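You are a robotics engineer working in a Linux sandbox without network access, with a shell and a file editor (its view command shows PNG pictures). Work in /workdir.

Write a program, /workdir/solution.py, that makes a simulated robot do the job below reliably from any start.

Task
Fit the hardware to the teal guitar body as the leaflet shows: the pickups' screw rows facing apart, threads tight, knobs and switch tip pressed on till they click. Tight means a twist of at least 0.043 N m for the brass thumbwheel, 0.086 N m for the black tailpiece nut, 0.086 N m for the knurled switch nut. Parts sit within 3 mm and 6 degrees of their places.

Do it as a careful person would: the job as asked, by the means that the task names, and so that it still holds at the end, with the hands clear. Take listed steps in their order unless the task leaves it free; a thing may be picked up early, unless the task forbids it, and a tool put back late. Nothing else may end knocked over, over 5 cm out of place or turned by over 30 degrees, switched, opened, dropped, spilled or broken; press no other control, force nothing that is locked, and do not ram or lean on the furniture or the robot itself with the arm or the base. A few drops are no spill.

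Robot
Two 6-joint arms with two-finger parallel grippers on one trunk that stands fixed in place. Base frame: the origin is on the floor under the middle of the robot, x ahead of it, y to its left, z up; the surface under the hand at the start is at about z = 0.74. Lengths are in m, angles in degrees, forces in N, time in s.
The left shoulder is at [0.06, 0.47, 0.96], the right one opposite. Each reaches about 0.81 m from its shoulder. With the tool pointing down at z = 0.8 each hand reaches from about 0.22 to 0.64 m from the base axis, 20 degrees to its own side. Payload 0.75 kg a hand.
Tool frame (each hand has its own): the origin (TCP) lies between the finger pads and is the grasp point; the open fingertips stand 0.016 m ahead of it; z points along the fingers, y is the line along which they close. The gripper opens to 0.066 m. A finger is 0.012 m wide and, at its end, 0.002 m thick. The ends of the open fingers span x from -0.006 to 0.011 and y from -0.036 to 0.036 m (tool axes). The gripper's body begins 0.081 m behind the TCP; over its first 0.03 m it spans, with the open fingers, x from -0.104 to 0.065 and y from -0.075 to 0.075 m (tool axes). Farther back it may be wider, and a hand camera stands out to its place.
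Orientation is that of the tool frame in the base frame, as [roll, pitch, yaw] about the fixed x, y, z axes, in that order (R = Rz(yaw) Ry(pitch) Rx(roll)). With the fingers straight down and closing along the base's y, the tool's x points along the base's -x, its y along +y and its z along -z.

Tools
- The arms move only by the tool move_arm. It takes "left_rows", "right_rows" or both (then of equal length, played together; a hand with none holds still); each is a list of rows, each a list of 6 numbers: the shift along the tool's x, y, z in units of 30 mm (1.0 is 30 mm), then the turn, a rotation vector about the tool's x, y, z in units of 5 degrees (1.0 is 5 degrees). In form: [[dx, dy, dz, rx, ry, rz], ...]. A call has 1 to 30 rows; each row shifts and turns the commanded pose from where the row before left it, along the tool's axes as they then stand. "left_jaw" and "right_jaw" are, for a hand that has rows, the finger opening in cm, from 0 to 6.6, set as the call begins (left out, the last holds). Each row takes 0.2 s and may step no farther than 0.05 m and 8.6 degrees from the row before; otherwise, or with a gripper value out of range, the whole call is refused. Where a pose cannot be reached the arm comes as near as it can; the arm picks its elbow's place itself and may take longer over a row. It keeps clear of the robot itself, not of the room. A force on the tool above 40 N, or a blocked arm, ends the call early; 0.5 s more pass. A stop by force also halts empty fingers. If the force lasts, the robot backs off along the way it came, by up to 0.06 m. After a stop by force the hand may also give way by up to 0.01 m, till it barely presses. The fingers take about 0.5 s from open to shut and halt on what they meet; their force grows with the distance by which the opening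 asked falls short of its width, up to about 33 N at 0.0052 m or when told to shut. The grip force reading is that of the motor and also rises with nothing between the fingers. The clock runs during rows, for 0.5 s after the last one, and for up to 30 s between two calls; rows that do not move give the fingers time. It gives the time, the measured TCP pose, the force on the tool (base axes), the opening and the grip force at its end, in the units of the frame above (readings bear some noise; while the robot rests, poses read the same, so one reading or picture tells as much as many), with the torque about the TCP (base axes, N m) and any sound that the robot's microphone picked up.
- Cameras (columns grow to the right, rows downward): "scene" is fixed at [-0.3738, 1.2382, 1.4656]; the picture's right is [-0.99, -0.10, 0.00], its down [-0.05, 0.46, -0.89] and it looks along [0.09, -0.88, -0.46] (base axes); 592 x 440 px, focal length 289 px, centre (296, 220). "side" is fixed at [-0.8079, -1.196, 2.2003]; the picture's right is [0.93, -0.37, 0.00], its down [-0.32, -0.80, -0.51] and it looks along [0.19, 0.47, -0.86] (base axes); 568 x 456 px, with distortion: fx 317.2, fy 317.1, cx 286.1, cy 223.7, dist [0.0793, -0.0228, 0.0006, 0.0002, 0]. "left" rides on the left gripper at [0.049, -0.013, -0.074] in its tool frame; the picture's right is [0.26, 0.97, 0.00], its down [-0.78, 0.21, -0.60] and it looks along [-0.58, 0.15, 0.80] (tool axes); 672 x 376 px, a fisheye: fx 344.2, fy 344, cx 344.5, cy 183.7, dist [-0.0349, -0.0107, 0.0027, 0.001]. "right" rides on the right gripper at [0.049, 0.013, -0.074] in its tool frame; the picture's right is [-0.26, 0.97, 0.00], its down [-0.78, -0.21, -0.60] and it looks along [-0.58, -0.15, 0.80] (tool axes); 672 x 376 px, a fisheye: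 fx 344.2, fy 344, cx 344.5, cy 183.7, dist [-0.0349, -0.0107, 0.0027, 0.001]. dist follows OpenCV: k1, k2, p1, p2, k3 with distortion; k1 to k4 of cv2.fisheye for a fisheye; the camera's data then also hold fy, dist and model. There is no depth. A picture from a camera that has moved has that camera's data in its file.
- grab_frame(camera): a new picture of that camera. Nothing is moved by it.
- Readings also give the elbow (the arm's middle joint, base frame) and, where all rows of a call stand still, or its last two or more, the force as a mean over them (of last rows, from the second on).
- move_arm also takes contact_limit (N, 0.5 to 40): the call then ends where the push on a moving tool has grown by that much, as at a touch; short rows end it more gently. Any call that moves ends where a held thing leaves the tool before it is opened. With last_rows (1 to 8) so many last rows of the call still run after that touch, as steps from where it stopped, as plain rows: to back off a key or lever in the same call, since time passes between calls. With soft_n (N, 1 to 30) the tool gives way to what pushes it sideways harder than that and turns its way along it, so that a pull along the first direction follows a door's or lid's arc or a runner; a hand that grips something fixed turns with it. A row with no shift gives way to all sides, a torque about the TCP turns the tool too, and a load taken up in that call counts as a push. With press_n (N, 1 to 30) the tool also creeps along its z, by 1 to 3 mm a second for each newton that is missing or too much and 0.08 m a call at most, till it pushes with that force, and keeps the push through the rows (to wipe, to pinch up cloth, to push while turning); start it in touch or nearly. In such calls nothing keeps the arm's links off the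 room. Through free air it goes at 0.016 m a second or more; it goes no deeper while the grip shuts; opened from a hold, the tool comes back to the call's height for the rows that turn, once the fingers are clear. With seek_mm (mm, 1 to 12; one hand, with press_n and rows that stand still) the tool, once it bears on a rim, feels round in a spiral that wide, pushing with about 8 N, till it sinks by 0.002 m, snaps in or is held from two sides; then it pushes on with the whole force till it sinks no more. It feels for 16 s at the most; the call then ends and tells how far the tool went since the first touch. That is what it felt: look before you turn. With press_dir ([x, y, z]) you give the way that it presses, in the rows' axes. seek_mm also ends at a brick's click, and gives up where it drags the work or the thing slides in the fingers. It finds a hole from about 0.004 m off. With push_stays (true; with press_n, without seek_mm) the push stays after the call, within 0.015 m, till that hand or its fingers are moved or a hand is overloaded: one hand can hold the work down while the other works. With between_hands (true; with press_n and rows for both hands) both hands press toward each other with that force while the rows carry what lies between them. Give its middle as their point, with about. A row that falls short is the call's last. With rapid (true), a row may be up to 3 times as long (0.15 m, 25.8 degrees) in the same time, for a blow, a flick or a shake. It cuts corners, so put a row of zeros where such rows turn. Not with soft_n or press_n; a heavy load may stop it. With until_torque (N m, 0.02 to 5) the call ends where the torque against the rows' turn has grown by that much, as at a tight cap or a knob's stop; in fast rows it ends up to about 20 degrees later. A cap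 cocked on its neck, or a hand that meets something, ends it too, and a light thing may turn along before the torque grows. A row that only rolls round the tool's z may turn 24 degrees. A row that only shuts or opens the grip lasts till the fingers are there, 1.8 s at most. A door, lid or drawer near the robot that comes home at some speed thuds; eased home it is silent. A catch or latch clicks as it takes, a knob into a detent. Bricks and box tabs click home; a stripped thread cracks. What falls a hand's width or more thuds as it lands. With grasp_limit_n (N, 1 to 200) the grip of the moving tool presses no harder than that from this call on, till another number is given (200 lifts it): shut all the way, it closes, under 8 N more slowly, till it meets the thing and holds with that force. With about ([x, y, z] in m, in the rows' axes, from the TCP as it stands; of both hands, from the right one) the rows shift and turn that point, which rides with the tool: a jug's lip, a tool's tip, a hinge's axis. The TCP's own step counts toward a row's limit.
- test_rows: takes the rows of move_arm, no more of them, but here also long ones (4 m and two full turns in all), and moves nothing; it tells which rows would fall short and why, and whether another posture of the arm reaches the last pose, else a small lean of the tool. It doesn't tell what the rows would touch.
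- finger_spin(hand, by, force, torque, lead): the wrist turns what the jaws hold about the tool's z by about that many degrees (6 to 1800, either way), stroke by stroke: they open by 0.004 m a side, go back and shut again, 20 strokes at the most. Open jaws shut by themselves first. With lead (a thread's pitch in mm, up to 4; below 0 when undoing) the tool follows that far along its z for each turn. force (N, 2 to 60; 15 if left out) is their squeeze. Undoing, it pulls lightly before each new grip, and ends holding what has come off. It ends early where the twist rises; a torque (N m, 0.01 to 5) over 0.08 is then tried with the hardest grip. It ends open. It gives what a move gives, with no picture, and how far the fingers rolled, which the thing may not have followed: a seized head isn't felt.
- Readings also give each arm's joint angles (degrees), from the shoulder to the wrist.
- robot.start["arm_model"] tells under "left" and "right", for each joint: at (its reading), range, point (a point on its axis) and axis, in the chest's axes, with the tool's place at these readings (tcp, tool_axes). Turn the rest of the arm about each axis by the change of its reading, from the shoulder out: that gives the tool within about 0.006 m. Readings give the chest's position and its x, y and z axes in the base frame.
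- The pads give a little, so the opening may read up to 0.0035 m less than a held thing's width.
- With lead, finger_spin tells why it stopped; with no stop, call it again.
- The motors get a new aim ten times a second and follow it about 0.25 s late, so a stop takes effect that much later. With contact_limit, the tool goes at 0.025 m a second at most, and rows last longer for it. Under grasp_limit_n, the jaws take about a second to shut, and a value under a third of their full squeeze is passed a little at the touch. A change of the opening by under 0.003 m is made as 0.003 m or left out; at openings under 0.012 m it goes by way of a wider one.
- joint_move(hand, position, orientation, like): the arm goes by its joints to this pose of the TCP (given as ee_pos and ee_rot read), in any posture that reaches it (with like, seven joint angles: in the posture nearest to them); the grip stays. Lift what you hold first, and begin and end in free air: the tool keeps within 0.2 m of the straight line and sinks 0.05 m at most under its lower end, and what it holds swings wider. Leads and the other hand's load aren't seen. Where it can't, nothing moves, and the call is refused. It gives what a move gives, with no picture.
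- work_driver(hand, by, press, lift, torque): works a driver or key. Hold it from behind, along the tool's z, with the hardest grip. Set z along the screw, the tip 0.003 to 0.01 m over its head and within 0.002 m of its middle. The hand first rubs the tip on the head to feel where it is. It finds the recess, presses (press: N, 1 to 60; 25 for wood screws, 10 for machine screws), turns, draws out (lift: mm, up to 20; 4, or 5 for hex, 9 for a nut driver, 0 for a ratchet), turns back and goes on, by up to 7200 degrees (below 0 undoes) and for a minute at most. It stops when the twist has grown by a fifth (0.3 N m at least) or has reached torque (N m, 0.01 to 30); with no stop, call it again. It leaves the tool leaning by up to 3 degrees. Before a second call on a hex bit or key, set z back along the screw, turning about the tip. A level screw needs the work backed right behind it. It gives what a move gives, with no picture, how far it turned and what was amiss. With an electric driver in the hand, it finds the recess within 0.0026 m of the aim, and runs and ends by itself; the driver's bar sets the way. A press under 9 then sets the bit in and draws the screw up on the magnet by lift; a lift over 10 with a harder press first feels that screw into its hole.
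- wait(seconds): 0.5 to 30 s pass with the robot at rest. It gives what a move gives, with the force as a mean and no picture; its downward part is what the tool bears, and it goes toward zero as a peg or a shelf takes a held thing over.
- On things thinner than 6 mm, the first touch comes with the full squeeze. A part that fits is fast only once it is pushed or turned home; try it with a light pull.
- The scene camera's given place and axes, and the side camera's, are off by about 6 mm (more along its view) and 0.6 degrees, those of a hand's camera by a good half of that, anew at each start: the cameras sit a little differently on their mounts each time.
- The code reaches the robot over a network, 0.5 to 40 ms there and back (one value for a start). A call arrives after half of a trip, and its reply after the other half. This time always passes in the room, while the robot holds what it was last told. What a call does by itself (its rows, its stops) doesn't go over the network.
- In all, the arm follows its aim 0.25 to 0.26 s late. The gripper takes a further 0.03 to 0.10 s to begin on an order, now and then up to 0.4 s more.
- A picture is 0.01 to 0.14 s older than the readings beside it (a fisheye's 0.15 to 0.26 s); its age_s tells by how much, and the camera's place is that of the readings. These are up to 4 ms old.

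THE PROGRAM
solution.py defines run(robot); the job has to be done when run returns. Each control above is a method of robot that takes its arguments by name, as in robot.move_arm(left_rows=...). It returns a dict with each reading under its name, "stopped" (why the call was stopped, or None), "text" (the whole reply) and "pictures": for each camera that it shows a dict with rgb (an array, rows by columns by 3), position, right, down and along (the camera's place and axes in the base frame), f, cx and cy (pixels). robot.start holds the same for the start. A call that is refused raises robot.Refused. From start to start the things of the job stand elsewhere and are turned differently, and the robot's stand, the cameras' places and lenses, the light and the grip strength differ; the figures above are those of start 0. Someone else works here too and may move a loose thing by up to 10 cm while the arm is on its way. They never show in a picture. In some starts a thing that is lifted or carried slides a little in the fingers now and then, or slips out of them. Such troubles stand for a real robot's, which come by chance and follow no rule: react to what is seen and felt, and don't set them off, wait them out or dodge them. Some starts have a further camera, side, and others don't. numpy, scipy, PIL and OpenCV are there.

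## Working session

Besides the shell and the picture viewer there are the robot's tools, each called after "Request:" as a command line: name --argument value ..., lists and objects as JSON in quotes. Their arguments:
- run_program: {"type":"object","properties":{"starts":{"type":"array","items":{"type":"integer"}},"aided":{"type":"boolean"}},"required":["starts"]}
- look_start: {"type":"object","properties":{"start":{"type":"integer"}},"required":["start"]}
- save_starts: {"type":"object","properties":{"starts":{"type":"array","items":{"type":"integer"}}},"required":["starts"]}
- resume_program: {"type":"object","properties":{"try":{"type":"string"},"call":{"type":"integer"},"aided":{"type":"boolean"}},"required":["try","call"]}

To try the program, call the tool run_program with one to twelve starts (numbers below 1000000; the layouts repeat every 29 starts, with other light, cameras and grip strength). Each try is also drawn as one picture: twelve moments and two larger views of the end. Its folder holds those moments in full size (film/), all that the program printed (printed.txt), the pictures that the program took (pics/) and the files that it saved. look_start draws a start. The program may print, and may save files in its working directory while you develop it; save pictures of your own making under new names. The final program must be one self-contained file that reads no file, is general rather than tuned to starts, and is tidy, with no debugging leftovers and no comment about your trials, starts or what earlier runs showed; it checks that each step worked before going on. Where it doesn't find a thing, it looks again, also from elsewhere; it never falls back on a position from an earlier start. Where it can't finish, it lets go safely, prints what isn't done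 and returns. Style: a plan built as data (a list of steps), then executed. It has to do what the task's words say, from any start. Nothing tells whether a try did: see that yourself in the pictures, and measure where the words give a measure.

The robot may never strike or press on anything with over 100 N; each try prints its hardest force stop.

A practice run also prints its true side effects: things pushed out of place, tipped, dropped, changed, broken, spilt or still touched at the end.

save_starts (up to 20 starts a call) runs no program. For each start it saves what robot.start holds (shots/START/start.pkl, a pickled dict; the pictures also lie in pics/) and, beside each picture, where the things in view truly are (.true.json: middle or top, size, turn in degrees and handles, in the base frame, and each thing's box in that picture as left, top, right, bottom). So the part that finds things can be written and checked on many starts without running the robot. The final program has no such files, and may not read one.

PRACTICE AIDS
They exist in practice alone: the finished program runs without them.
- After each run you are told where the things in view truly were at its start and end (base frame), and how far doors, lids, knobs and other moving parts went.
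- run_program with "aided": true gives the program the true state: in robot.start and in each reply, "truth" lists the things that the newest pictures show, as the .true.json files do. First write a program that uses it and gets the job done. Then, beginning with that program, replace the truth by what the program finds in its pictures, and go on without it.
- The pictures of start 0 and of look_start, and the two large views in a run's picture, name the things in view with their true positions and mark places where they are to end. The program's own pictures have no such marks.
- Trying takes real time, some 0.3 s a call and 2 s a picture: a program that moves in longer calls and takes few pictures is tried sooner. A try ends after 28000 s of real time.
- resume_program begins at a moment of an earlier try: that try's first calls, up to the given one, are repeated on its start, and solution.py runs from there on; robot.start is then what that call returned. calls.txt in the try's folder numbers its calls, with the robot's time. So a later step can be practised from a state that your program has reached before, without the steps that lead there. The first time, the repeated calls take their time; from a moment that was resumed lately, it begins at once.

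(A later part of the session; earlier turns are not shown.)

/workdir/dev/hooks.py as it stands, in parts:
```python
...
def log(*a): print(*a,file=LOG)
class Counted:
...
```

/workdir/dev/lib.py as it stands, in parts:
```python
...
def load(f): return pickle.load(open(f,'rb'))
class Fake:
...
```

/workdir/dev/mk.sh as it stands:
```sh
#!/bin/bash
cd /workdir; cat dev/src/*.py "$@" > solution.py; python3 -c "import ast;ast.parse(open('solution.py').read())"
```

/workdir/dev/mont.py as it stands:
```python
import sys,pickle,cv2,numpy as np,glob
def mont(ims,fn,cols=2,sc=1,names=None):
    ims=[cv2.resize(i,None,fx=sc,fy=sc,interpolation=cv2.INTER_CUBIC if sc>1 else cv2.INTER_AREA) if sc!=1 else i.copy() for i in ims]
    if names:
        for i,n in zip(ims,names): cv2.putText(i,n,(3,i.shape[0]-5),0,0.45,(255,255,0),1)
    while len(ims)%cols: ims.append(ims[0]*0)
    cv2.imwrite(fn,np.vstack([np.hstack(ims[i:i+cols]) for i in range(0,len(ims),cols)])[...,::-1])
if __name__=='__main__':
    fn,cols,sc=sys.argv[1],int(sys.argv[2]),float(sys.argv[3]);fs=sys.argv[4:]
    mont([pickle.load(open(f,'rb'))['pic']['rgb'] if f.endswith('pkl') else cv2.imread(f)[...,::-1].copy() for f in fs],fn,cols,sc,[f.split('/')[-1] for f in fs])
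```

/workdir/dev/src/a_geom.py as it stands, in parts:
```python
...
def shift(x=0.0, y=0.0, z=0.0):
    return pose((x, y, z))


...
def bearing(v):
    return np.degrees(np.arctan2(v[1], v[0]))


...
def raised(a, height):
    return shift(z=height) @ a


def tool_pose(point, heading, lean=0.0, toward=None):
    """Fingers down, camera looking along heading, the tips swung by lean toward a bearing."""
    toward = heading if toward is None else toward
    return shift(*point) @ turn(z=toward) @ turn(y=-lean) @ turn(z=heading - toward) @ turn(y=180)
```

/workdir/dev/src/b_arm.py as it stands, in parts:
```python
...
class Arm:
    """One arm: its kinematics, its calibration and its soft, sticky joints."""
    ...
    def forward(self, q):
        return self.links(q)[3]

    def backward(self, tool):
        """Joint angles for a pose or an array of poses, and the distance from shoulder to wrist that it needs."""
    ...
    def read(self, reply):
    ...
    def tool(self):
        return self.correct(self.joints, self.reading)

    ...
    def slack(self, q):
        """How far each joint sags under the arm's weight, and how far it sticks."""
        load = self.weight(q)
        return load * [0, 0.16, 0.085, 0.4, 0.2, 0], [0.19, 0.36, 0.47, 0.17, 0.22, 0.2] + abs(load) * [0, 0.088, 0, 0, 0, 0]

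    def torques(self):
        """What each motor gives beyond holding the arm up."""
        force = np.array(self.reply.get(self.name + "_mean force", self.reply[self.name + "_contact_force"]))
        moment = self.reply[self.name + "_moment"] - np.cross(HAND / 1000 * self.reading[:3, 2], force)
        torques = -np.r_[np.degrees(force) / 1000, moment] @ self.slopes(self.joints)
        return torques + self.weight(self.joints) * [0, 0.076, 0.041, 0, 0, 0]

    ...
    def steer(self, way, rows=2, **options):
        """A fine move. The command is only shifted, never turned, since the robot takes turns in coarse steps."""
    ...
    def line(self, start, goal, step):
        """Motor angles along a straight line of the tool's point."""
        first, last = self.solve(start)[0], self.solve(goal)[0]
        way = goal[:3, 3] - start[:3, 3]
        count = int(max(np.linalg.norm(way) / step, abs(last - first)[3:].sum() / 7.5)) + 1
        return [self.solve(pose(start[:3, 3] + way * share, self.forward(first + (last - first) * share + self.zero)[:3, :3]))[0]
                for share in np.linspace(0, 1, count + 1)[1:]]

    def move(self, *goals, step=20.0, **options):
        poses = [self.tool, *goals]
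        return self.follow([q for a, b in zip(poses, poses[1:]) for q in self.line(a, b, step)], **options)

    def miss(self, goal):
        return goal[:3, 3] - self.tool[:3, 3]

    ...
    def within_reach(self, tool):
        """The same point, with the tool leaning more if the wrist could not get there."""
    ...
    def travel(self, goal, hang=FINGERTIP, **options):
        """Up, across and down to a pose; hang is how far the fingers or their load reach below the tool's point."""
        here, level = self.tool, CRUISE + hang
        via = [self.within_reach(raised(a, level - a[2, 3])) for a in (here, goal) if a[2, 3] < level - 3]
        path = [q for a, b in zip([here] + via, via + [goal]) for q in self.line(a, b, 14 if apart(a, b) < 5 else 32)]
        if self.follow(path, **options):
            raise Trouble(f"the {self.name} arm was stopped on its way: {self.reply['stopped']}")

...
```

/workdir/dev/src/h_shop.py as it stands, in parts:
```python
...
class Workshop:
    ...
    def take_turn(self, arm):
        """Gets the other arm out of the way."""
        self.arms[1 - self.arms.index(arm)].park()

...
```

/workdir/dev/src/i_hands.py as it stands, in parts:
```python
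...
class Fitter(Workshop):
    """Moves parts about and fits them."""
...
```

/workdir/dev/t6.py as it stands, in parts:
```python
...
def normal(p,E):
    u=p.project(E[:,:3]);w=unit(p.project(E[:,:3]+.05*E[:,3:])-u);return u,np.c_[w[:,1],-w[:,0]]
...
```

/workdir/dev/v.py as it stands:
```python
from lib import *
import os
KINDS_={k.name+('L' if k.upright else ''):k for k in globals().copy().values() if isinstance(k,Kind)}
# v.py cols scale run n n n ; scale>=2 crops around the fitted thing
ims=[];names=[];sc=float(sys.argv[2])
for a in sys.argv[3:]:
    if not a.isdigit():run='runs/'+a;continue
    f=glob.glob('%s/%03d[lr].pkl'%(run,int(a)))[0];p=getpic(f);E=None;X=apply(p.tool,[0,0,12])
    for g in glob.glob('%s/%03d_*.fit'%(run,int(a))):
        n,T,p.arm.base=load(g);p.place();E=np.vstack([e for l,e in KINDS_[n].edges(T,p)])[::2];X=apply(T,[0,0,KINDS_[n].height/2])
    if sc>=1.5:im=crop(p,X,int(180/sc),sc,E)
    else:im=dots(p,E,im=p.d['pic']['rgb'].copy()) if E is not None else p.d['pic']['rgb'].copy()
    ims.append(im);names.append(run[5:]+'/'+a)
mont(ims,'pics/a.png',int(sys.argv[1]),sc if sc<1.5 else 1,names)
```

Request:
run_program --starts '[0,9]' --aided true

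```text
start 0: the program ran to its end; ended at 349 s after 217 calls; force stops 0; side effects: none; picture: runs/018_start0/film.png
truly, at the start (base frame, m): teal guitar body middle [0.447, 0.027, 0.776], turned -90.0 degrees; covered pickup middle [0.292, 0.309, 0.752], turned 105.0 degrees; cream pickup ring middle [0.463, 0.3, 0.744], turned -97.0 degrees; covered pickup middle [0.344, 0.398, 0.752], turned 30.0 degrees; cream pickup ring middle [0.47, 0.389, 0.744], turned -80.0 degrees; six-saddle bridge middle [0.551, 0.368, 0.747], turned -11.0 degrees; chrome tailpiece middle [0.614, 0.359, 0.747], turned 169.0 degrees; cream control panel middle [0.326, -0.385, 0.756], turned 45.0 degrees; output jack middle [0.644, -0.309, 0.753], turned -110.0 degrees; round switch plate middle [0.46, -0.433, 0.741], turned -93.0 degrees; black pickguard middle [0.573, -0.277, 0.749], turned -90.0 degrees; black tailpiece nut middle [0.424, -0.337, 0.747], turned -110.0 degrees; brass thumbwheel middle [0.509, -0.347, 0.744], turned -87.0 degrees; black tailpiece nut middle [0.687, -0.363, 0.747], turned 33.0 degrees; chrome dome knob middle [0.41, -0.264, 0.75], turned 108.0 degrees; chrome dome knob middle [0.624, -0.443, 0.75], turned -29.0 degrees
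truly, at the end (base frame, m): teal guitar body middle [0.447, 0.027, 0.776], turned -90.0 degrees; covered pickup middle [0.448, 0.035, 0.787], turned 90.0 degrees; cream pickup ring middle [0.448, 0.035, 0.791], turned -89.0 degrees; covered pickup middle [0.448, -0.058, 0.787], turned -90.0 degrees; cream pickup ring middle [0.448, -0.058, 0.791], turned 89.0 degrees; six-saddle bridge middle [0.551, 0.368, 0.747], turned -11.0 degrees; chrome tailpiece middle [0.447, 0.139, 0.796], turned -90.0 degrees; cream control panel middle [0.326, -0.385, 0.756], turned 45.0 degrees; round switch plate middle [0.46, -0.433, 0.741], turned -93.0 degrees; black pickguard middle [0.366, -0.061, 0.795], turned -89.0 degrees; chrome dome knob middle [0.41, -0.264, 0.75], turned 108.0 degrees; knurled switch nut middle [0.289, -0.258, 0.743], turned -38.0 degrees; guitar body leaflet middle [0.753, 0.021, 0.873], turned -92.0 degrees

start 9: the program ran to its end; ended at 350 s after 203 calls; force stops 0; side effects: none; picture: runs/018_start9/film.png
truly, at the start (base frame, m): teal guitar body middle [0.447, 0.027, 0.776], turned -90.0 degrees; covered pickup middle [0.303, 0.296, 0.752], turned -63.0 degrees; cream pickup ring middle [0.425, 0.334, 0.744], turned 112.0 degrees; covered pickup middle [0.295, 0.406, 0.752], turned -161.0 degrees; cream pickup ring middle [0.466, 0.425, 0.744], turned -84.0 degrees; six-saddle bridge middle [0.614, 0.316, 0.747], turned 91.0 degrees; chrome tailpiece middle [0.581, 0.398, 0.747], turned -40.0 degrees; cream control panel middle [0.298, -0.292, 0.756], turned -83.0 degrees; output jack middle [0.465, -0.229, 0.753], turned -121.0 degrees; round switch plate middle [0.634, -0.394, 0.741], turned -95.0 degrees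; black pickguard middle [0.573, -0.277, 0.749], turned -90.0 degrees; brass thumbwheel middle [0.41, -0.403, 0.744], turned -65.0 degrees; black tailpiece nut middle [0.359, -0.462, 0.747], turned -64.0 degrees; brass thumbwheel middle [0.688, -0.246, 0.744], turned 52.0 degrees; black tailpiece nut middle [0.657, -0.126, 0.747], turned 18.0 degrees; chrome dome knob middle [0.408, -0.254, 0.75], turned -133.0 degrees
truly, at the end (base frame, m): teal guitar body middle [0.449, 0.026, 0.776], turned -91.0 degrees; covered pickup middle [0.332, 0.355, 0.752], turned -57.0 degrees; cream pickup ring middle [0.451, 0.033, 0.791], turned 89.0 degrees; covered pickup middle [0.45, 0.033, 0.787], turned 89.0 degrees; cream pickup ring middle [0.447, -0.058, 0.791], turned 90.0 degrees; six-saddle bridge middle [0.614, 0.316, 0.747], turned 91.0 degrees; chrome tailpiece middle [0.451, 0.136, 0.796], turned -91.0 degrees; cream control panel middle [0.298, -0.292, 0.756], turned -83.0 degrees; output jack middle [0.465, -0.229, 0.753], turned -121.0 degrees; round switch plate middle [0.555, -0.143, 0.788], turned -70.0 degrees; black pickguard middle [0.365, -0.065, 0.803], turned -91.0 degrees; brass thumbwheel middle [0.688, -0.246, 0.744], turned 52.0 degrees; black tailpiece nut middle [0.657, -0.126, 0.747], turned 18.0 degrees; chrome dome knob middle [0.518, -0.278, 0.75], turned 72.0 degrees; amber switch tip middle [0.646, -0.185, 0.746], turned 27.0 degrees; guitar body leaflet middle [0.797, 0.016, 0.873], turned -86.0 degrees
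```

```bash
cd /workdir; tail -n +32 runs/018_start0/log.txt | grep -v steer | cut -c1-190; head -1 runs/018_start0/log.txt
```

```text
missing []
== saved stock call 73
STEP 0 bridge pickup
  leg left last cost 0.7 lean 7 t114 #73 gap 66.0 ff 0 F [-26.  12.  -3.] 
    inspect p36 pickup [ 0.5 -1.2 -2.1  0.1  0.2 -0.7] 160/192
    at [-0.07 -0.21  0.14 -0.13 -0.05  0.17] t147 #78 gap 54.0 ff 0 F [-4.  5. -0.] 
    shut [-0.13 -1.49 -0.03  0.03 -0.27 -0.03] t148 #79 gap 37.2 ff 33 F [-1. -2.  2.] 
    body [-0.13  0.07 -0.28  0.08 -0.08  0.03] 110 113
    in hand p37 pickup [ 0.6 -0.3 -2.5  0.1  1.3 -0.5] 129/172
    over [-0.02 -0.49 14.73 -0.21  0.1  -0.09] t156 #83 gap 37.2 ff 33 F [ 15. -21.  -2.] 
    in [ 0.15  0.61  7.7  -0.43  0.48 -0.11] t156 #84 gap 37.2 ff 33 F [ 13. -16.  -3.] 
    down [-0.29 -0.59  1.39 -1.16  1.14 -0.07] t158 #86 gap 37.2 ff 33 F [-12.  14.   4.] 
    body [-0.16 -0.15  0.09  0.09 -0.01  0.  ] 139 143
    released p38 pickup [-0.5  0.7  2.   2.   1.6 -0.3] 167/192
  truth [([-8.0, 1.0, 0.0], [-12, 12], 90.0, 0)]
== saved 0 call 90
STEP 1 neck pickup
  leg left relay cost 3.7 lean 0 t162 #90 gap 66.0 ff 0 F [ 15. -18.  -4.] 
    inspect p39 pickup [-0.7 -1.2 -1.   0.2  0.1 -0.1] 161/192
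    at [ 0.33 -0.64 -0.07 -0.55 -0.52  0.07] t172 #94 gap 54.0 ff 0 F [ 3. -2.  5.] 
    shut [ 0.55 -0.63  0.13 -0.55 -0.52  0.07] t174 #95 gap 37.2 ff 34 F [-0. -1.  7.] 
    body [-0.2   0.07 -0.14  0.01  0.01 -0.1 ] 28 32
    in hand p40 pickup [-0.   0.4 -1.1  0.4  0.  -0. ] 135/175
    body [ 0.1  -0.16 -0.06 -0.01  0.03  0.18] 41 46
    released p41 pickup [-1.8  1.8  0.   1.1  0.3 -0.4] 129/192
  leg right last cost 0.6 lean 7 t101 #103 gap 66.0 ff 0 F [11.  3. -0.] 
    body [-0.98  1.02 -0.79  0.09  0.08 -0.07] 185 191
    inspect p42 pickup [-1.8 -0.1  2.6 -0.3 -0.2  0. ] 140/192
    at [-0.17 -0.21  0.17  0.04 -0.18 -0.33] t200 #110 gap 54.0 ff 0 F [-13. -21.   1.] 
    shut [-0.78 -0.42  0.13  0.04 -0.28 -0.34] t202 #111 gap 37.2 ff 33 F [-2. -3.  3.] 
    body [ 1.33 -0.88 -0.02 -0.01 -0.   -0.02] 39 39
    in hand p43 pickup [ 0.6  0.4 -0.5 -0.   1.9  0.8] 135/173
    over [-0.66 -0.45 13.39  0.32  0.44 -0.1 ] t211 #118 gap 37.2 ff 33 F [16. 18. -6.] 
    in [-0.9  -1.08  7.66  0.69  1.15  0.09] t213 #120 gap 37.2 ff 32 F [ 4.  9. -0.] 
    down [-2.11  1.27  2.82  1.46  2.15  0.22] t214 #122 gap 37.2 ff 33 F [ 5.  8. 11.] 
    body [ 0.74 -0.29  0.43 -0.02 -0.03 -0.04] 60 62
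    released p44 pickup [-0.6  1.9 -0.1 -0.7  0.1  0.5] 162/192
  truth [([-8.0, 1.0, 0.0], [-12, 12], 90.0, 0), ([85.0, 1.0, 0.0], [-12, 12], -90.0, 0)]
== saved 1 call 126
STEP 2 pickup ring
  leg left last cost 0.6 lean 7 t191 #126 gap 66.0 ff 0 F [12. -2. -1.] 
    inspect p45 pickup ring [-0.3 -0.8  0.2  0.   0.2 -0.1] 234/234
    at [-0.66  0.42 -0.04  0.01  0.01 -0.38] t228 #131 gap 66.0 ff 0 F [-10.   4.   4.] 
    shut [-2.06  0.31  0.24  0.01 -0.09 -0.38] t229 #132 gap 48.2 ff 33 F [-7.  2.  4.] 
    body [-0.81  0.06 -0.11 -0.02 -0.02  0.12] 59 64
    in hand p46 pickup ring [-1.  -0.   0.1  0.1 -0.   0.3] 184/199
    over [ 0.42  0.05 14.5  -0.18 -0.1   0.38] t239 #139 gap 48.2 ff 33 F [-15.  18.  -1.] 
    in [-0.35  0.15  8.17 -0.07 -0.29  0.29] t240 #140 gap 48.2 ff 33 F [ 7. -9.  3.] 
    down [ 0.25  0.46  1.35  0.14 -0.37  0.6 ] t242 #142 gap 48.2 ff 33 F [-15.  18.   3.] 
    body [ 0.04 -0.04  0.48  0.06  0.03 -0.01] 114 118
    released p47 pickup ring [ 0.4  0.   0.9 -0.  -0.1  0.5] 108/108
  truth [([-8.0, 1.0, 4.0], [0, 8], -89.0, 0)]
== saved 2 call 146
STEP 3 pickup ring
  leg left last cost 9.8 lean 35 t246 #146 gap 66.0 ff 0 F [ 15. -20.  -2.] 
    inspect p48 pickup ring [-0.  -0.6 -1.  -0.1 -0.   0.1] 231/234
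    at [-0.48  0.34  0.27 -0.17  0.65  0.22] t254 #151 gap 66.0 ff 0 F [-21.   2.   3.] 
    shut [-0.86  0.79  0.15 -0.28  0.54  0.39] t256 #152 gap 48.0 ff 33 F [4. 0. 4.] 
    body [-0.   -0.15 -0.06 -0.01  0.02  0.01] 32 33
    in hand p49 pickup ring [-0.  -0.  -0.1  0.4 -0.4 -0.3] 155/171
    over [-1.35 -0.83 16.71 -0.46  0.7  -0.12] t271 #160 gap 48.0 ff 33 F [-4. 11.  1.] 
    in [ 0.24 -0.09  7.37 -0.72  0.76 -0.01] t273 #162 gap 48.0 ff 32 F [  8. -18.  -1.] 
    down [ 0.12 -0.53  0.99 -1.18  1.23 -0.41] t274 #163 gap 48.0 ff 32 F [  8. -19.   4.] 
    body [-0.57 -0.1   0.05  0.05  0.04  0.03] 88 90
    released p50 pickup ring [-0.2 -0.5  0.9 -0.   0.1 -0.6] 105/118
  truth [([-8.0, 1.0, 4.0], [0, 8], -89.0, 0), ([85.0, 1.0, 4.0], [0, 8], 89.0, 0)]
== saved 3 call 167
STEP 7 tailpiece
  leg left last cost 0.2 lean 0 t278 #167 gap 66.0 ff 0 F [ 11. -24.  -4.] 
    inspect p51 tailpiece [ 0.4 -0.7  0.7 -0.  -0.  -0.2] 84/86
    at [ 0.07  0.72 -0.68  0.27 -0.03 -0.32] t287 #173 gap 32.0 ff 0 F [ 9. -2.  3.] 
    shut [ 0.34  0.47  0.13  0.17 -0.12 -0.33] t289 #174 gap 17.4 ff 33 F [20. -4.  6.] 
    body [ 0.59  1.39  0.19  0.03 -0.12  0.13] 73 73
    in hand p52 tailpiece [-0.1  0.1  0.   0.   0.3  0.3] 56/60
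    over [-0.28  0.12 19.29 -0.5   0.66 -0.24] t301 #181 gap 17.4 ff 34 F [-8.  7. -1.] 
    in [-0.53 -0.77 12.02 -0.07  0.29 -0.3 ] t302 #182 gap 17.4 ff 32 F [ 8. -6.  3.] 
    down [-0.61 -0.56  0.64 -0.16  0.4  -0.36] t303 #183 gap 17.4 ff 34 F [-5.  4.  5.] 
    body [ 0.17 -0.42  0.46 -0.04  0.01  0.  ] 76 80
    released p53 tailpiece [-0.7 -1.2  1.2 -0.8  0.5 -0. ] 59/85
  truth [([-112.0, 0.0, 9.0], [2, 16], -90.0, 0)]
== saved 7 call 187
STEP 10 output jack
TROUBLE no arm can bring the output jack to its place
== saved 10 call 191
STEP 11 control panel
TROUBLE no arm can bring the control panel to its place
== saved 11 call 195
STEP 16 pickguard
  leg right last cost 0.4 lean 0 t319 #195 gap 66.0 ff 0 F [ 1.  1. -7.] 
    inspect p54 pickguard [-0.8 -0.7 -1.   0.5 -0.  -0.2] 219/241
    at [ 0.07  0.9  -0.27  0.96 -0.45 -0.22] t328 #200 gap 66.0 ff 0 F [5. 1. 4.] 
    shut [-0.12  1.1   0.23  0.96 -0.45 -0.22] t330 #201 gap 51.4 ff 33 F [-5. -1.  7.] 
    body [-0.33 -0.34  0.05 -0.04  0.05 -0.26] 150 164
    in hand p55 pickguard [ 0.7 -0.2 -1.1 -0.5  0.2  0.4] 222/266
    over [ 0.16  0.05 10.4   0.65 -0.36  0.47] t338 #206 gap 51.4 ff 34 F [-11. -12.   2.] 
    in [-0.18  0.1   5.14  0.95 -0.56  0.48] t339 #207 gap 51.4 ff 33 F [-10. -11.   3.] 
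    down [-0.61 -0.42  1.27  0.43  0.02  0.54] t341 #209 gap 51.4 ff 33 F [5. 4. 8.] 
    body [ 0.84 -0.36  0.37 -0.07  0.   -0.04] 156 172
    released p56 pickguard [-0.3 -0.6  0.8  0.7 -0.9  0.7] 210/241
  truth [([88.0, -81.0, 8.0], [7, 10], -89.0, 0)]
== saved 16 call 213
STEP 17 switch plate
TROUBLE no arm can bring the switch plate to its place
== saved 17 call 217
/workdir/runs/018_start0
```

```bash
cd /workdir; tail -n +32 runs/018_start9/log.txt | cut -c1-190 | awk '/STEP 2 /{f=1} /STEP 16/{f=0} !f||!/steer/' | grep -v "^==" | head -130
```

```text
missing []
STEP 0 bridge pickup
  leg left last cost 1.0 lean 7 t113 #73 gap 66.0 ff 0 F [-27.  12.  -3.] 
    inspect p36 pickup [ 0.7  1.3  0.7 -0.4 -0.1 -0.3] 120/192
      steer [-0.  -0.2 -0.5]
    at [-0.25 -0.07  0.47 -0.9  -0.81 -0.21] t142 #77 gap 54.0 ff 0 F [ 4. -1.  5.] 
    shut [-0.16 -0.11  0.79 -0.9  -0.81 -0.21] t144 #78 gap 37.4 ff 23 F [ 4. -2.  8.] 
    body [-0.38  0.13 -0.44  0.09 -0.18  0.07] 125 131
    in hand p37 pickup [-0.   0.1 -0.4  0.2  0.3  0. ] 112/158
      steer [-0.3   0.11 -1.8 ]
      steer [-0.98  0.83 -2.14]
      steer [-0.37  0.23  0.17]
      steer [ 0.14 -0.27  0.16]
    over [ 0.16  0.14 14.03  0.53 -0.58  0.51] t155 #85 gap 37.4 ff 23 F [-15.  18.  -2.] 
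      steer [-0.28  0.02  1.1 ]
      steer [-0.71  0.15 -2.02]
    in [ 0.39  0.93  5.88  0.41 -0.29  0.37] t156 #87 gap 37.4 ff 23 F [-2.  1.  3.] 
      steer [ 0.31 -1.06  0.07]
    down [-0.82 -0.04 -0.06  0.51 -0.38  0.18] t157 #88 gap 37.4 ff 23 F [-16.  20.   2.] 
    body [ 0.22 -0.18  0.29  0.05 -0.14  0.05] 135 139
    released p38 pickup [-0.5 -0.2 -1.8 -0.7 -0.2  0.1] 127/192
  truth [([-7.0, 1.0, 0.0], [-12, 12], 90.0, 0)]
STEP 1 neck pickup
  leg left relay cost 3.8 lean 7 t161 #92 gap 66.0 ff 0 F [-1.  2. -8.] 
    inspect p39 pickup [0.8 0.3 1.1 0.  0.1 0.1] 141/192
      steer [ 0.53  1.26 -1.43]
      steer [-1.85  0.1  -0.13]
      steer [-0.44 -0.39 -0.96]
      steer [ 0.11 -0.02  0.  ]
    at [-0.09 -0.07  0.01 -0.02  0.02  0.03] t178 #100 gap 54.0 ff 0 F [-7.  5.  0.] 
    shut [-0.98 -0.78 -0.69 -0.13  0.02  0.03] t180 #101 gap 0.0 ff 18 F [-7.  5.  0.] 
TROUBLE the fingers missed the pickup
STEP 2 pickup ring
  leg left last cost 0.7 lean 7 t183 #106 gap 65.7 ff 0 F [-2.  1. -8.] 
    inspect p40 pickup ring [-0.9  0.4 -0.1  0.1 -0.1 -0. ] 234/234
    at [-0.11  0.35 -0.33 -0.04 -0.07 -0.11] t191 #111 gap 65.7 ff 0 F [-9.  2.  5.] 
    shut [-0.71  0.22 -0.37  0.06 -0.18 -0.11] t193 #112 gap 48.4 ff 23 F [-6.  2.  4.] 
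    body [-0.48  0.14  0.04  0.    0.19  0.01] 119 123
    in hand p41 pickup ring [-0.9 -0.1 -0.2 -0.   0.1  0.2] 206/216
    over [ 1.11  0.58 16.41 -0.02  0.11 -0.04] t203 #119 gap 48.4 ff 23 F [-0.  0.  1.] 
    in [-0.28 -0.49  7.64  0.09 -0.09 -0.18] t204 #120 gap 48.4 ff 23 F [ 6. -9.  2.] 
    down [ 0.88  0.52  0.68  0.21 -0.28 -0.2 ] t206 #122 gap 48.4 ff 24 F [  9. -14.   4.] 
    body [-0.57 -0.8  -0.09  0.02  0.16 -0.02] 166 170
    released p42 pickup ring [ 0.9 -1.4  1.3  2.  -0.4 -0.3] 90/94
  truth [([-7.0, 1.0, 4.0], [0, 8], 90.0, 0)]
STEP 3 pickup ring
  leg left last cost 9.9 lean 35 t210 #126 gap 66.0 ff 0 F [ 14. -18.  -3.] 
    inspect p43 pickup ring [ 0.4 -0.4 -0.7 -0.1  0.  -0.1] 234/234
    at [-1.14 -0.06 -0.1  -0.26  0.83 -0.08] t218 #131 gap 66.0 ff 0 F [-20.   2.   4.] 
    shut [-1.32 -0.16  0.02 -0.22  0.83 -0.01] t220 #132 gap 48.3 ff 23 F [ 3. -1.  4.] 
    body [ 1.16  0.76 -0.09 -0.    0.04 -0.15] 23 24
TROUBLE the body is not where it was
STEP 7 tailpiece
  leg left last cost 0.2 lean 0 t232 #139 gap 66.0 ff 0 F [-1.  3. -6.] 
    inspect p45 tailpiece [ 0.6  0.5 -0.2 -0.  -0.  -0. ] 92/92
    at [-0.23 -0.26  0.31  0.55 -0.29  0.22] t251 #145 gap 31.9 ff 0 F [ 6. -1.  1.] 
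    shut [ 0.3   0.85  1.43  0.35 -0.28  0.23] t253 #146 gap 17.5 ff 22 F [13. -1.  4.] 
    body [1.22 1.45 0.58 0.13 0.02 0.17] 80 93
    in hand p46 tailpiece [ 0.  -0.1  1.1  0.   1.9 -0.3] 60/64
    over [ 0.29  0.28 19.14  0.45 -0.07  0.23] t261 #152 gap 17.5 ff 22 F [-6.  6. -5.] 
    in [ 1.4   2.21 16.92  1.2  -0.72  0.21] t262 #153 gap 17.5 ff 23 F [ 8. -9.  6.] 
    seek [-0.16 -0.73  0.85  2.43 -1.46  0.25] t271 #155 gap 17.5 ff 23 F [-0.  0.  1.] stopped in row 2 (left hand): it sank and bears again, or is held from two sides; the commanded pose i
    down [ 2.01  3.58 13.48  1.15 -0.02 -0.17] t272 #156 gap 17.5 ff 23 F [-24.  21.  -3.] 
    body [ 1.36  0.86 -0.17  0.04  0.04 -0.84] 69 86
    released p48 tailpiece [-0.2 -0.6  1.5 -0.6  0.9 -0.2] 52/80
  truth [([-110.0, 0.0, 9.0], [2, 16], -91.0, 0)]
STEP 10 output jack
TROUBLE no arm can bring the output jack to its place
STEP 11 control panel
TROUBLE no arm can bring the control panel to its place
STEP 16 pickguard
  leg right last cost 10.5 lean 35 t287 #168 gap 66.0 ff 0 F [-8. -2. -8.] 
    inspect p49 pickguard [-2.1 -1.7  0.4  0.4 -0.1 -0. ] 186/218
      steer [0.87 1.7  0.07]
      steer [1.34 0.6  0.17]
      steer [ 0.25 -0.25 -0.11]
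    at [-0.27  0.25 -0.05  0.18  0.13  0.13] t301 #175 gap 66.0 ff 0 F [12.  2. -5.] 
    shut [-0.74 -0.48  0.01  0.33  0.02  0.22] t303 #176 gap 51.6 ff 23 F [12.  2. -0.] 
    body [-0.98  0.65  0.06  0.   -0.    0.1 ] 9 9
TROUBLE the body is not where it was
STEP 17 switch plate
  leg right last cost 0.8 lean 7 t313 #182 gap 65.5 ff 0 F [-1. -1. -7.] 
    inspect p51 switch plate [ 0.1  0.4  0.8 -0.1 -0.1  0. ] 103/103
      steer [0.82 0.09 2.09]
      steer [ 0.63 -0.18  0.37]
    at [-0.65 -0.25 -0.29 -0.13 -0.34  0.24] t323 #187 gap 49.6 ff 0 F [17.  2.  5.] 
    shut [-0.39 -2.03 -0.47  0.1  -0.34  0.44] t325 #188 gap 30.6 ff 23 F [16.  2.  4.] 
    body [0.48 1.43 0.17 0.   0.04 0.27] 35 42
    in hand p52 switch plate [-2.8  0.1 -0.  -0.1  0.3  0. ] 59/81
      steer [-0.49 -1.02 -1.2 ]
      steer [0.81 0.22 1.98]
      steer [-0.8  -0.94 -1.32]
      steer [-1.08 -0.85 -1.52]
    over [ 0.03 -1.3  10.49  0.22  0.12 -0.33] t335 #195 gap 30.4 ff 23 F [ 3.  1. -3.] 
      steer [0.86 0.71 3.05]
    in [-0.11  1.47  9.09  1.23  0.13 -0.32] t336 #196 gap 30.4 ff 22 F [16. 13.  4.] 
    seek [ 0.31  3.7   6.37  1.81  0.03 -0.59] t345 #198 gap 30.6 ff 23 F [-4. -3.  3.] stopped in row 2 (right hand): it sank and bears again, or is held from two sides; the commanded pose 
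      steer [ 5.62  5.1  25.65]
    down [-0.86  8.02 25.7   1.6   0.09 -0.55] t346 #199 gap 30.6 ff 23 F [-12. -11.  -2.] 
    body [ 1.02 -0.35  0.13 -0.    0.02  0.58] 44 48
    released p54 switch plate [ 0.1  1.4  5.1 -0.2  0.1 -0. ] 11/103
  truth [([167.0, 109.0, 1.0], [0, 2], -70.0, 0)]
```

```bash
cd /workdir; python3 dev/v.py 2 1 018_start9 51 52 53 54 47 44; grep -n "seek" runs/018_start9/calls.txt | head
```

```text
(no output)
```

View /workdir/pics/a.png

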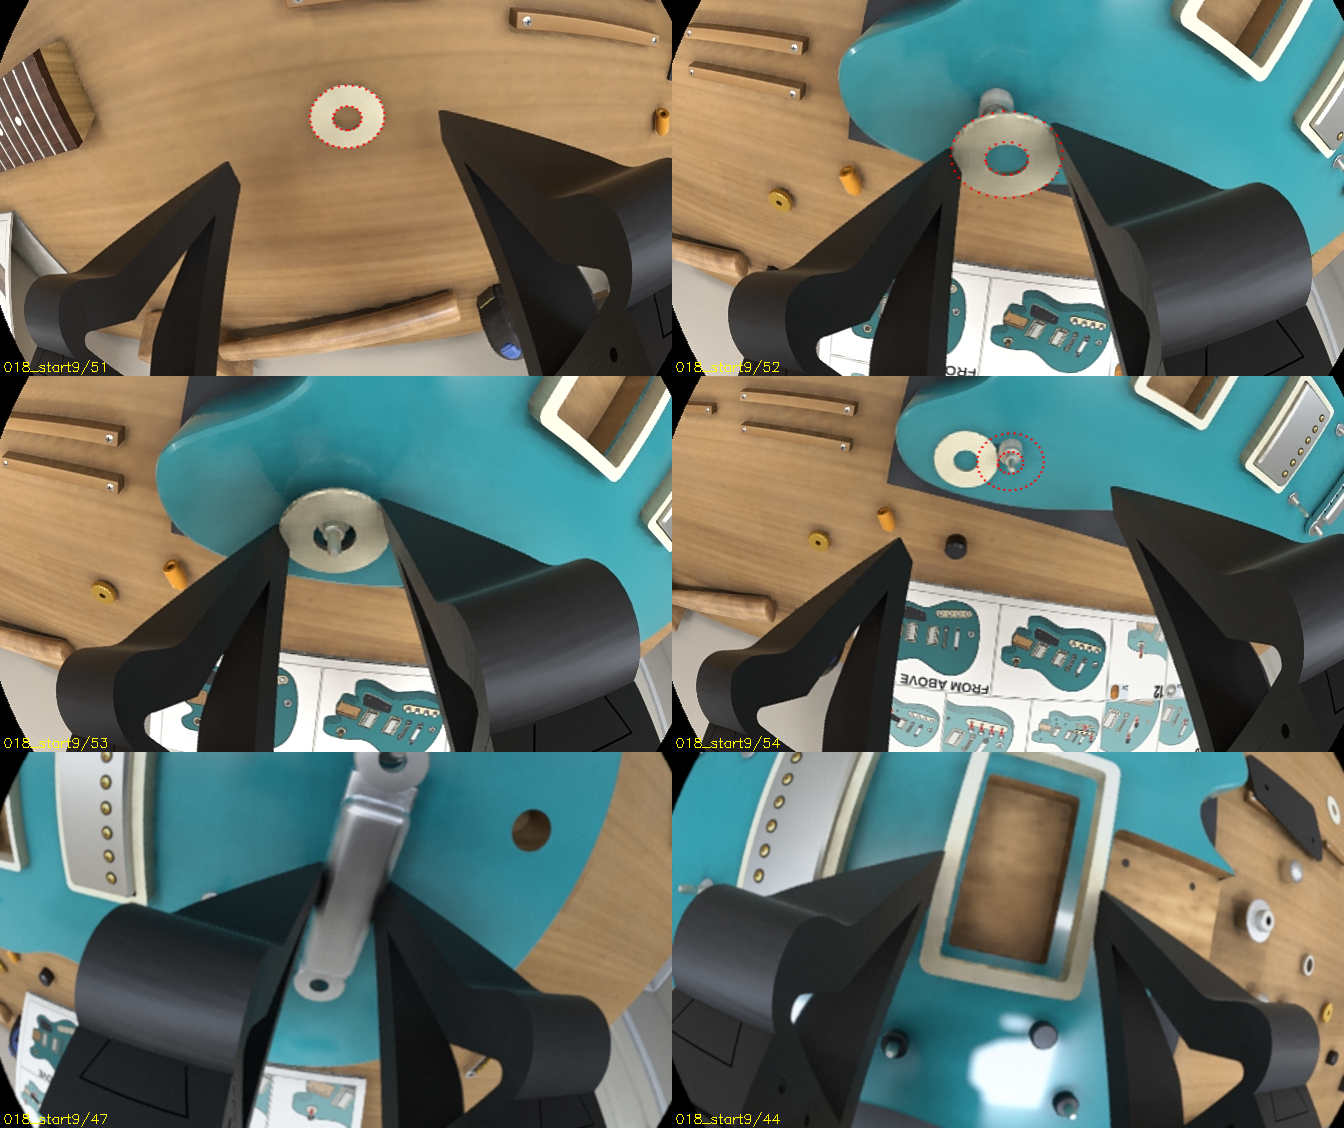

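```bash
cd /workdir; cat > dev/x4.py <<'E'
def run(robot):
    s=Fitter(Counted(robot));L,R=s.arms;rng=np.random.default_rng(1);D=[]
    for a,p,hd,lean in[(R,(541,-123,830),0,0),(R,(340,-20,830),40,0),(L,(484,85,830),0,0),(L,(410,130,830),-50,0),(R,(560,-60,830),0,18)]:
        s.take_turn(a);tw=bearing(np.array(p)-a.shoulder);T=a.within_reach(tool_pose(p,tw+hd,lean,tw));a.travel(raised(T,15),rest=1);a.move(T,step=6);seq=[]
        def rec(c):seq.append(dict(cmd=c,aim=a.aim.copy(),q=a.joints.copy(),reading=a.reading.copy(),tq=a.torques(),t=a.reply['t']))
        rec(None)
        for i in range(22):
            G=shift(*rng.normal(0,[.8,.8,1.5]))@T if i%3==0 else G
            w=a.miss(G);aim0=a.aim.copy();sent=[];old=a.send
            def spy(aims,**k):sent.append(aims[-1]);return old(aims,**k)
            a.send=spy;a.steer(w);del a.send
            rec(a.forward(sent[0])[:3,3]-a.forward(aim0)[:3,3]);seq[-1]['way']=w;log(a.name,i,w.round(2),a.miss(G).round(2))
        D.append((a.name,seq))
    pickle.dump(D,open('steer.pkl','wb'))
    a=R;T=tool_pose((400,-350,800),0);a.travel(T,rest=1)
    for k in(dict(press_n=5),dict(press_n=12),dict(press_n=5,seek_mm=2)):
        r=robot.move_arm(right_rows=[[0]*6]*15,right_jaw=0,**k);a.read(r);log(k,r['text'].split('right_ee_pos')[1],a.torques())
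        for j in range(2):r=robot.move_arm(right_rows=[[0]*6]*3);a.read(r);log(a.tool[:3,3],a.torques(),a.slack(a.joints))
E
dev/mk.sh dev/hooks.py dev/x4.py
```

```text
(no output)
```

Request:
run_program --starts '[0,9,27]'

```text
start 0: the program ran to its end; ended at 176 s after 133 calls; force stops 0; side effects: none; picture: runs/019_start0/film.png
truly, at the start (base frame, m): teal guitar body middle [0.447, 0.027, 0.776], turned -90.0 degrees; covered pickup middle [0.292, 0.309, 0.752], turned 105.0 degrees; cream pickup ring middle [0.463, 0.3, 0.744], turned -97.0 degrees; covered pickup middle [0.344, 0.398, 0.752], turned 30.0 degrees; cream pickup ring middle [0.47, 0.389, 0.744], turned -80.0 degrees; six-saddle bridge middle [0.551, 0.368, 0.747], turned -11.0 degrees; chrome tailpiece middle [0.614, 0.359, 0.747], turned 169.0 degrees; cream control panel middle [0.326, -0.385, 0.756], turned 45.0 degrees; output jack middle [0.644, -0.309, 0.753], turned -110.0 degrees; round switch plate middle [0.46, -0.433, 0.741], turned -93.0 degrees; black pickguard middle [0.573, -0.277, 0.749], turned -90.0 degrees; black tailpiece nut middle [0.424, -0.337, 0.747], turned -110.0 degrees; brass thumbwheel middle [0.509, -0.347, 0.744], turned -87.0 degrees; black tailpiece nut middle [0.687, -0.363, 0.747], turned 33.0 degrees; chrome dome knob middle [0.41, -0.264, 0.75], turned 108.0 degrees; chrome dome knob middle [0.624, -0.443, 0.75], turned -29.0 degrees
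truly, at the end (base frame, m): teal guitar body middle [0.447, 0.027, 0.776], turned -90.0 degrees; covered pickup middle [0.292, 0.309, 0.752], turned 105.0 degrees; cream pickup ring middle [0.463, 0.3, 0.744], turned -97.0 degrees; covered pickup middle [0.344, 0.398, 0.752], turned 30.0 degrees; cream pickup ring middle [0.47, 0.389, 0.744], turned -80.0 degrees; six-saddle bridge middle [0.551, 0.368, 0.747], turned -11.0 degrees; chrome tailpiece middle [0.614, 0.359, 0.747], turned 169.0 degrees; cream control panel middle [0.326, -0.385, 0.756], turned 45.0 degrees; round switch plate middle [0.46, -0.433, 0.741], turned -93.0 degrees; black pickguard middle [0.573, -0.277, 0.749], turned -90.0 degrees; black tailpiece nut middle [0.424, -0.337, 0.747], turned -110.0 degrees; brass thumbwheel middle [0.509, -0.347, 0.744], turned -87.0 degrees; chrome dome knob middle [0.41, -0.264, 0.75], turned 108.0 degrees; chrome dome knob middle [0.33, -0.274, 0.75], turned 9.0 degrees; chrome dome knob middle [0.512, -0.439, 0.75], turned -52.0 degrees; knurled switch nut middle [0.289, -0.258, 0.743], turned -38.0 degrees

start 9: the program ran to its end; ended at 177 s after 133 calls; force stops 0; side effects: none; picture: runs/019_start9/film.png
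truly, at the start (base frame, m): teal guitar body middle [0.447, 0.027, 0.776], turned -90.0 degrees; covered pickup middle [0.303, 0.296, 0.752], turned -63.0 degrees; cream pickup ring middle [0.425, 0.334, 0.744], turned 112.0 degrees; covered pickup middle [0.295, 0.406, 0.752], turned -161.0 degrees; cream pickup ring middle [0.466, 0.425, 0.744], turned -84.0 degrees; six-saddle bridge middle [0.614, 0.316, 0.747], turned 91.0 degrees; chrome tailpiece middle [0.581, 0.398, 0.747], turned -40.0 degrees; cream control panel middle [0.298, -0.292, 0.756], turned -83.0 degrees; output jack middle [0.465, -0.229, 0.753], turned -121.0 degrees; round switch plate middle [0.634, -0.394, 0.741], turned -95.0 degrees; black pickguard middle [0.573, -0.277, 0.749], turned -90.0 degrees; brass thumbwheel middle [0.41, -0.403, 0.744], turned -65.0 degrees; black tailpiece nut middle [0.359, -0.462, 0.747], turned -64.0 degrees; brass thumbwheel middle [0.688, -0.246, 0.744], turned 52.0 degrees; black tailpiece nut middle [0.657, -0.126, 0.747], turned 18.0 degrees; chrome dome knob middle [0.408, -0.254, 0.75], turned -133.0 degrees
truly, at the end (base frame, m): teal guitar body middle [0.447, 0.027, 0.776], turned -90.0 degrees; covered pickup middle [0.303, 0.296, 0.752], turned -63.0 degrees; cream pickup ring middle [0.425, 0.334, 0.744], turned 112.0 degrees; covered pickup middle [0.295, 0.406, 0.752], turned -161.0 degrees; cream pickup ring middle [0.466, 0.425, 0.744], turned -84.0 degrees; six-saddle bridge middle [0.614, 0.316, 0.747], turned 91.0 degrees; chrome tailpiece middle [0.581, 0.398, 0.747], turned -40.0 degrees; cream control panel middle [0.298, -0.292, 0.756], turned -83.0 degrees; output jack middle [0.465, -0.229, 0.753], turned -121.0 degrees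; round switch plate middle [0.634, -0.394, 0.741], turned -95.0 degrees; black pickguard middle [0.573, -0.277, 0.749], turned -90.0 degrees; brass thumbwheel middle [0.41, -0.403, 0.744], turned -65.0 degrees; black tailpiece nut middle [0.359, -0.462, 0.747], turned -64.0 degrees; brass thumbwheel middle [0.688, -0.246, 0.744], turned 52.0 degrees; black tailpiece nut middle [0.657, -0.126, 0.747], turned 18.0 degrees; chrome dome knob middle [0.408, -0.254, 0.75], turned -133.0 degrees

start 27: the program ran to its end; ended at 175 s after 133 calls; force stops 0; side effects: none; picture: runs/019_start27/film.png
truly, at the start (base frame, m): teal guitar body middle [0.497, -0.023, 0.776], turned -90.0 degrees; covered pickup middle [0.357, 0.268, 0.752], turned 17.0 degrees; cream pickup ring middle [0.526, 0.259, 0.744], turned -83.0 degrees; covered pickup middle [0.355, 0.364, 0.752], turned -132.0 degrees; cream pickup ring middle [0.459, 0.363, 0.744], turned -49.0 degrees; six-saddle bridge middle [0.624, 0.261, 0.747], turned -24.0 degrees; chrome tailpiece middle [0.701, 0.203, 0.747], turned 174.0 degrees; cream control panel middle [0.346, -0.349, 0.756], turned -95.0 degrees; output jack middle [0.716, -0.335, 0.753], turned -102.0 degrees; round switch plate middle [0.563, -0.463, 0.741], turned -52.0 degrees; black pickguard middle [0.605, -0.319, 0.749], turned -91.0 degrees; brass thumbwheel middle [0.308, -0.138, 0.744], turned 95.0 degrees; black tailpiece nut middle [0.531, -0.331, 0.747], turned 48.0 degrees; brass thumbwheel middle [0.578, -0.409, 0.744], turned 161.0 degrees; black tailpiece nut middle [0.356, -0.464, 0.747], turned 180.0 degrees; chrome dome knob middle [0.701, -0.254, 0.75], turned -35.0 degrees
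truly, at the end (base frame, m): teal guitar body middle [0.497, -0.023, 0.776], turned -90.0 degrees; covered pickup middle [0.357, 0.268, 0.752], turned 17.0 degrees; cream pickup ring middle [0.526, 0.259, 0.744], turned -83.0 degrees; covered pickup middle [0.355, 0.364, 0.752], turned -132.0 degrees; cream pickup ring middle [0.459, 0.363, 0.744], turned -49.0 degrees; six-saddle bridge middle [0.624, 0.261, 0.747], turned -24.0 degrees; chrome tailpiece middle [0.701, 0.203, 0.747], turned 174.0 degrees; cream control panel middle [0.346, -0.349, 0.756], turned -95.0 degrees; output jack middle [0.716, -0.335, 0.753], turned -102.0 degrees; black pickguard middle [0.605, -0.319, 0.749], turned -91.0 degrees; brass thumbwheel middle [0.308, -0.138, 0.744], turned 95.0 degrees; brass thumbwheel middle [0.578, -0.409, 0.744], turned 161.0 degrees; black tailpiece nut middle [0.356, -0.464, 0.747], turned 180.0 degrees; amber switch tip middle [0.4, -0.285, 0.746], turned -166.0 degrees; black machine head middle [0.381, -0.614, 0.763], turned -86.0 degrees; black machine head middle [0.381, -0.672, 0.763], turned -93.0 degrees
```

```bash
cd /workdir; tail -n 48 runs/019_start9/log.txt | grep -v -e chest -e elbow -e "angles" -e finger_ | cut -c1-330; cat > dev/w8.py <<'E'
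from lib import *
import cv2
st=load('runs/010_start0/001l_cal.pkl')['read'];A={h:Arm(Fake(st),h) for h in('left','right')}
rows=[]
for s in(0,9,27):
  for name,seq in load(f'runs/019_start{s}/steer.pkl'):
    a=A[name];P=a.forward(seq[0]['aim']);aim=[seq[0]['aim']]
    for r in seq[1:]:P=shift(*r['cmd'])@P;aim.append(a.backward(P)[0])
    aim=np.array(aim);q=np.array([r['q'] for r in seq]);tq=np.array([r['tq'] for r in seq])
    e=np.array([r['reading'][:3,3]-p['reading'][:3,3]-r['way'] for p,r in zip(seq,seq[1:])]);print(s,name,q[0].round(),'rms',np.sqrt((e**2).mean(0)),a.slack(q[0])[1])
    im=np.full((200,1000,3),255,np.uint8)
    for j in range(5):
        d=(aim-q)[:,j];d=d-d.mean();dq=np.r_[0,np.diff(q[:,j])]
        cv2.line(im,(j*200,100),(j*200+200,100),(200,200,200));cv2.line(im,(j*200+100,0),(j*200+100,200),(200,200,200));cv2.line(im,(j*200,0),(j*200,200),(0,0,0))
        for sg in(-1,1):x=int(j*200+100+sg*80*a.slack(q[0])[1][j]);cv2.line(im,(x,0),(x,200),(0,200,0))
        for x,y in zip(d[1:],dq[1:]):cv2.circle(im,(int(j*200+100+x*80),int(100-y*100)),2,(0,0,255),-1)
    rows.append(im[30:170])
cv2.imwrite('pics/a.png',np.hstack([np.vstack(rows[:5]+rows[10:13]),np.vstack(rows[5:10]+rows[12:])])[:, :])
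E
python3 dev/w8.py
```

```text
right 17 [-0.18 -0.35 -1.02] [ 0.42 -0.05  0.08]
right 18 [ 0.33  0.11 -2.27] [0.93 0.61 1.93]
right 19 [0.93 0.61 1.93] [0.83 0.61 1.93]
right 20 [0.83 0.61 1.93] [-0.67 -0.49 -1.07]
right 21 [-0.32 -1.33  1.  ] [-0.62 -1.33 -2.6 ]
{'press_n': 5} : [0.3995, -0.3494, 0.7664]
right_ee_rot: [179.8, -0.2, 179.2]
right_contact_force: [3.1, 0.9, 4.7]
right_mean force: [0.93, 0.71, 4.64]
right_moment: [-0.14, 0.35, 0.01]
right joints allow a turn about the tool's z of: [150.0, -190.0]
[ 399.3 -349.7  765.5] [-0.17  1.95  1.17  0.07 -0.4   0.05] (array([ 0.  ,  1.1 ,  0.23, -0.  , -0.  ,  0.  ]), array([0.19, 0.97, 0.47, 0.17, 0.22, 0.2 ]))
[ 399.1 -349.8  765.3] [-0.18  1.92  0.98  0.07 -0.36  0.06] (array([ 0.  ,  1.1 ,  0.23, -0.  , -0.  ,  0.  ]), array([0.19, 0.96, 0.47, 0.17, 0.22, 0.2 ]))
{'press_n': 12} : [0.3995, -0.3497, 0.7548]
right_ee_rot: [179.7, -0.1, 179.2]
right_contact_force: [-3.7, -2.5, 17.3]
right_mean force: [-2.29, -1.31, 16.4]
right_moment: [-0.11, 0.13, 0.02]
right joints allow a turn about the tool's z of: [150.0, -190.0]
[ 399.5 -349.7  754.8] [ 0.25  6.36  1.92  0.03 -0.24 -0.  ] (array([ 0.  ,  1.11,  0.22, -0.  , -0.  ,  0.  ]), array([0.19, 0.97, 0.47, 0.17, 0.22, 0.2 ]))
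[ 399.4 -349.7  754.8] [ 0.15  6.34  1.87  0.02 -0.26 -0.02] (array([ 0.  ,  1.11,  0.22, -0.  , -0.  ,  0.  ]), array([0.19, 0.97, 0.47, 0.17, 0.22, 0.2 ]))
{'press_n': 5, 'seek_mm': 2} : [0.3993, -0.3494, 0.755]
right_ee_rot: [179.6, 0.4, 178.1]
right_contact_force: [4.1, 1.2, 11.1]
right_mean force: [-1.05, -0.98, 10.47]
right_moment: [-0.13, 0.4, 0.07]
right joints allow a turn about the tool's z of: [150.0, -190.0]
the right tool went since the first touch: [0.0001, 0.0002, 0.0]
[ 399.3 -349.3  755. ] [ 0.1   3.92  2.39  0.03 -0.39  0.02] (array([ 0.  ,  1.1 ,  0.22, -0.  ,  0.  ,  0.  ]), array([0.19, 0.97, 0.47, 0.17, 0.22, 0.2 ]))
[ 399.3 -349.3  755. ] [ 0.17  4.11  2.52 -0.01 -0.37 -0.01] (array([ 0.  ,  1.1 ,  0.22, -0.  ,  0.  ,  0.  ]), array([0.19, 0.97, 0.47, 0.17, 0.22, 0.2 ]))
0 right [36. 61. 34. -0. 84.  0.] rms [0.83 0.67 1.33] [0.19 1.35 0.47 0.17 0.22 0.2 ]
0 right [ 58.  44.  67.   0.  70. -40.] rms [0.4  0.43 0.6 ] [0.19 1.24 0.47 0.17 0.22 0.2 ]
0 left [42. 55. 46. -0. 79.  0.] rms [0.76 0.46 1.13] [0.19 1.32 0.47 0.17 0.22 0.2 ]
0 left [ 44.  35.  82.  -0.  62. -50.] rms [0.37 0.51 0.57] [0.19 1.16 0.47 0.17 0.22 0.2 ]
0 right [39. 59. 39. -0. 64. -0.] rms [0.67 0.48 1.75] [0.19 1.36 0.47 0.17 0.22 0.2 ]
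9 right [36. 60. 35. -0. 84.  0.] rms [1.21 0.87 2.67] [0.19 1.34 0.47 0.17 0.22 0.2 ]
9 right [ 58.  44.  67.  -0.  69. -40.] rms [0.6  0.9  1.09] [0.19 1.24 0.47 0.17 0.22 0.2 ]
9 left [42. 54. 47. -0. 79. -0.] rms [1.03 0.65 1.46] [0.19 1.31 0.47 0.17 0.22 0.2 ]
9 left [ 44.  35.  83.  -0.  62. -50.] rms [0.69 0.67 0.74] [0.19 1.16 0.47 0.17 0.22 0.2 ]
9 right [39. 59. 39. -0. 64. -0.] rms [1.03 0.79 2.48] [0.19 1.36 0.47 0.17 0.22 0.2 ]
27 right [36. 61. 34.  0. 84. -0.] rms [0.85 0.62 2.46] [0.19 1.35 0.47 0.17 0.22 0.2 ]
27 right [ 58.  44.  67.   0.  69. -40.] rms [0.62 0.65 0.82] [0.19 1.24 0.47 0.17 0.22 0.2 ]
27 left [42. 55. 46. -0. 79. -0.] rms [0.5  0.54 0.96] [0.19 1.32 0.47 0.17 0.22 0.2 ]
27 left [ 44.  35.  82.   0.  62. -50.] rms [0.58 0.55 0.6 ] [0.19 1.16 0.47 0.17 0.22 0.2 ]
27 right [40. 59. 38. -0. 64.  0.] rms [1.08 0.84 2.35] [0.19 1.36 0.47 0.17 0.22 0.2 ]
```

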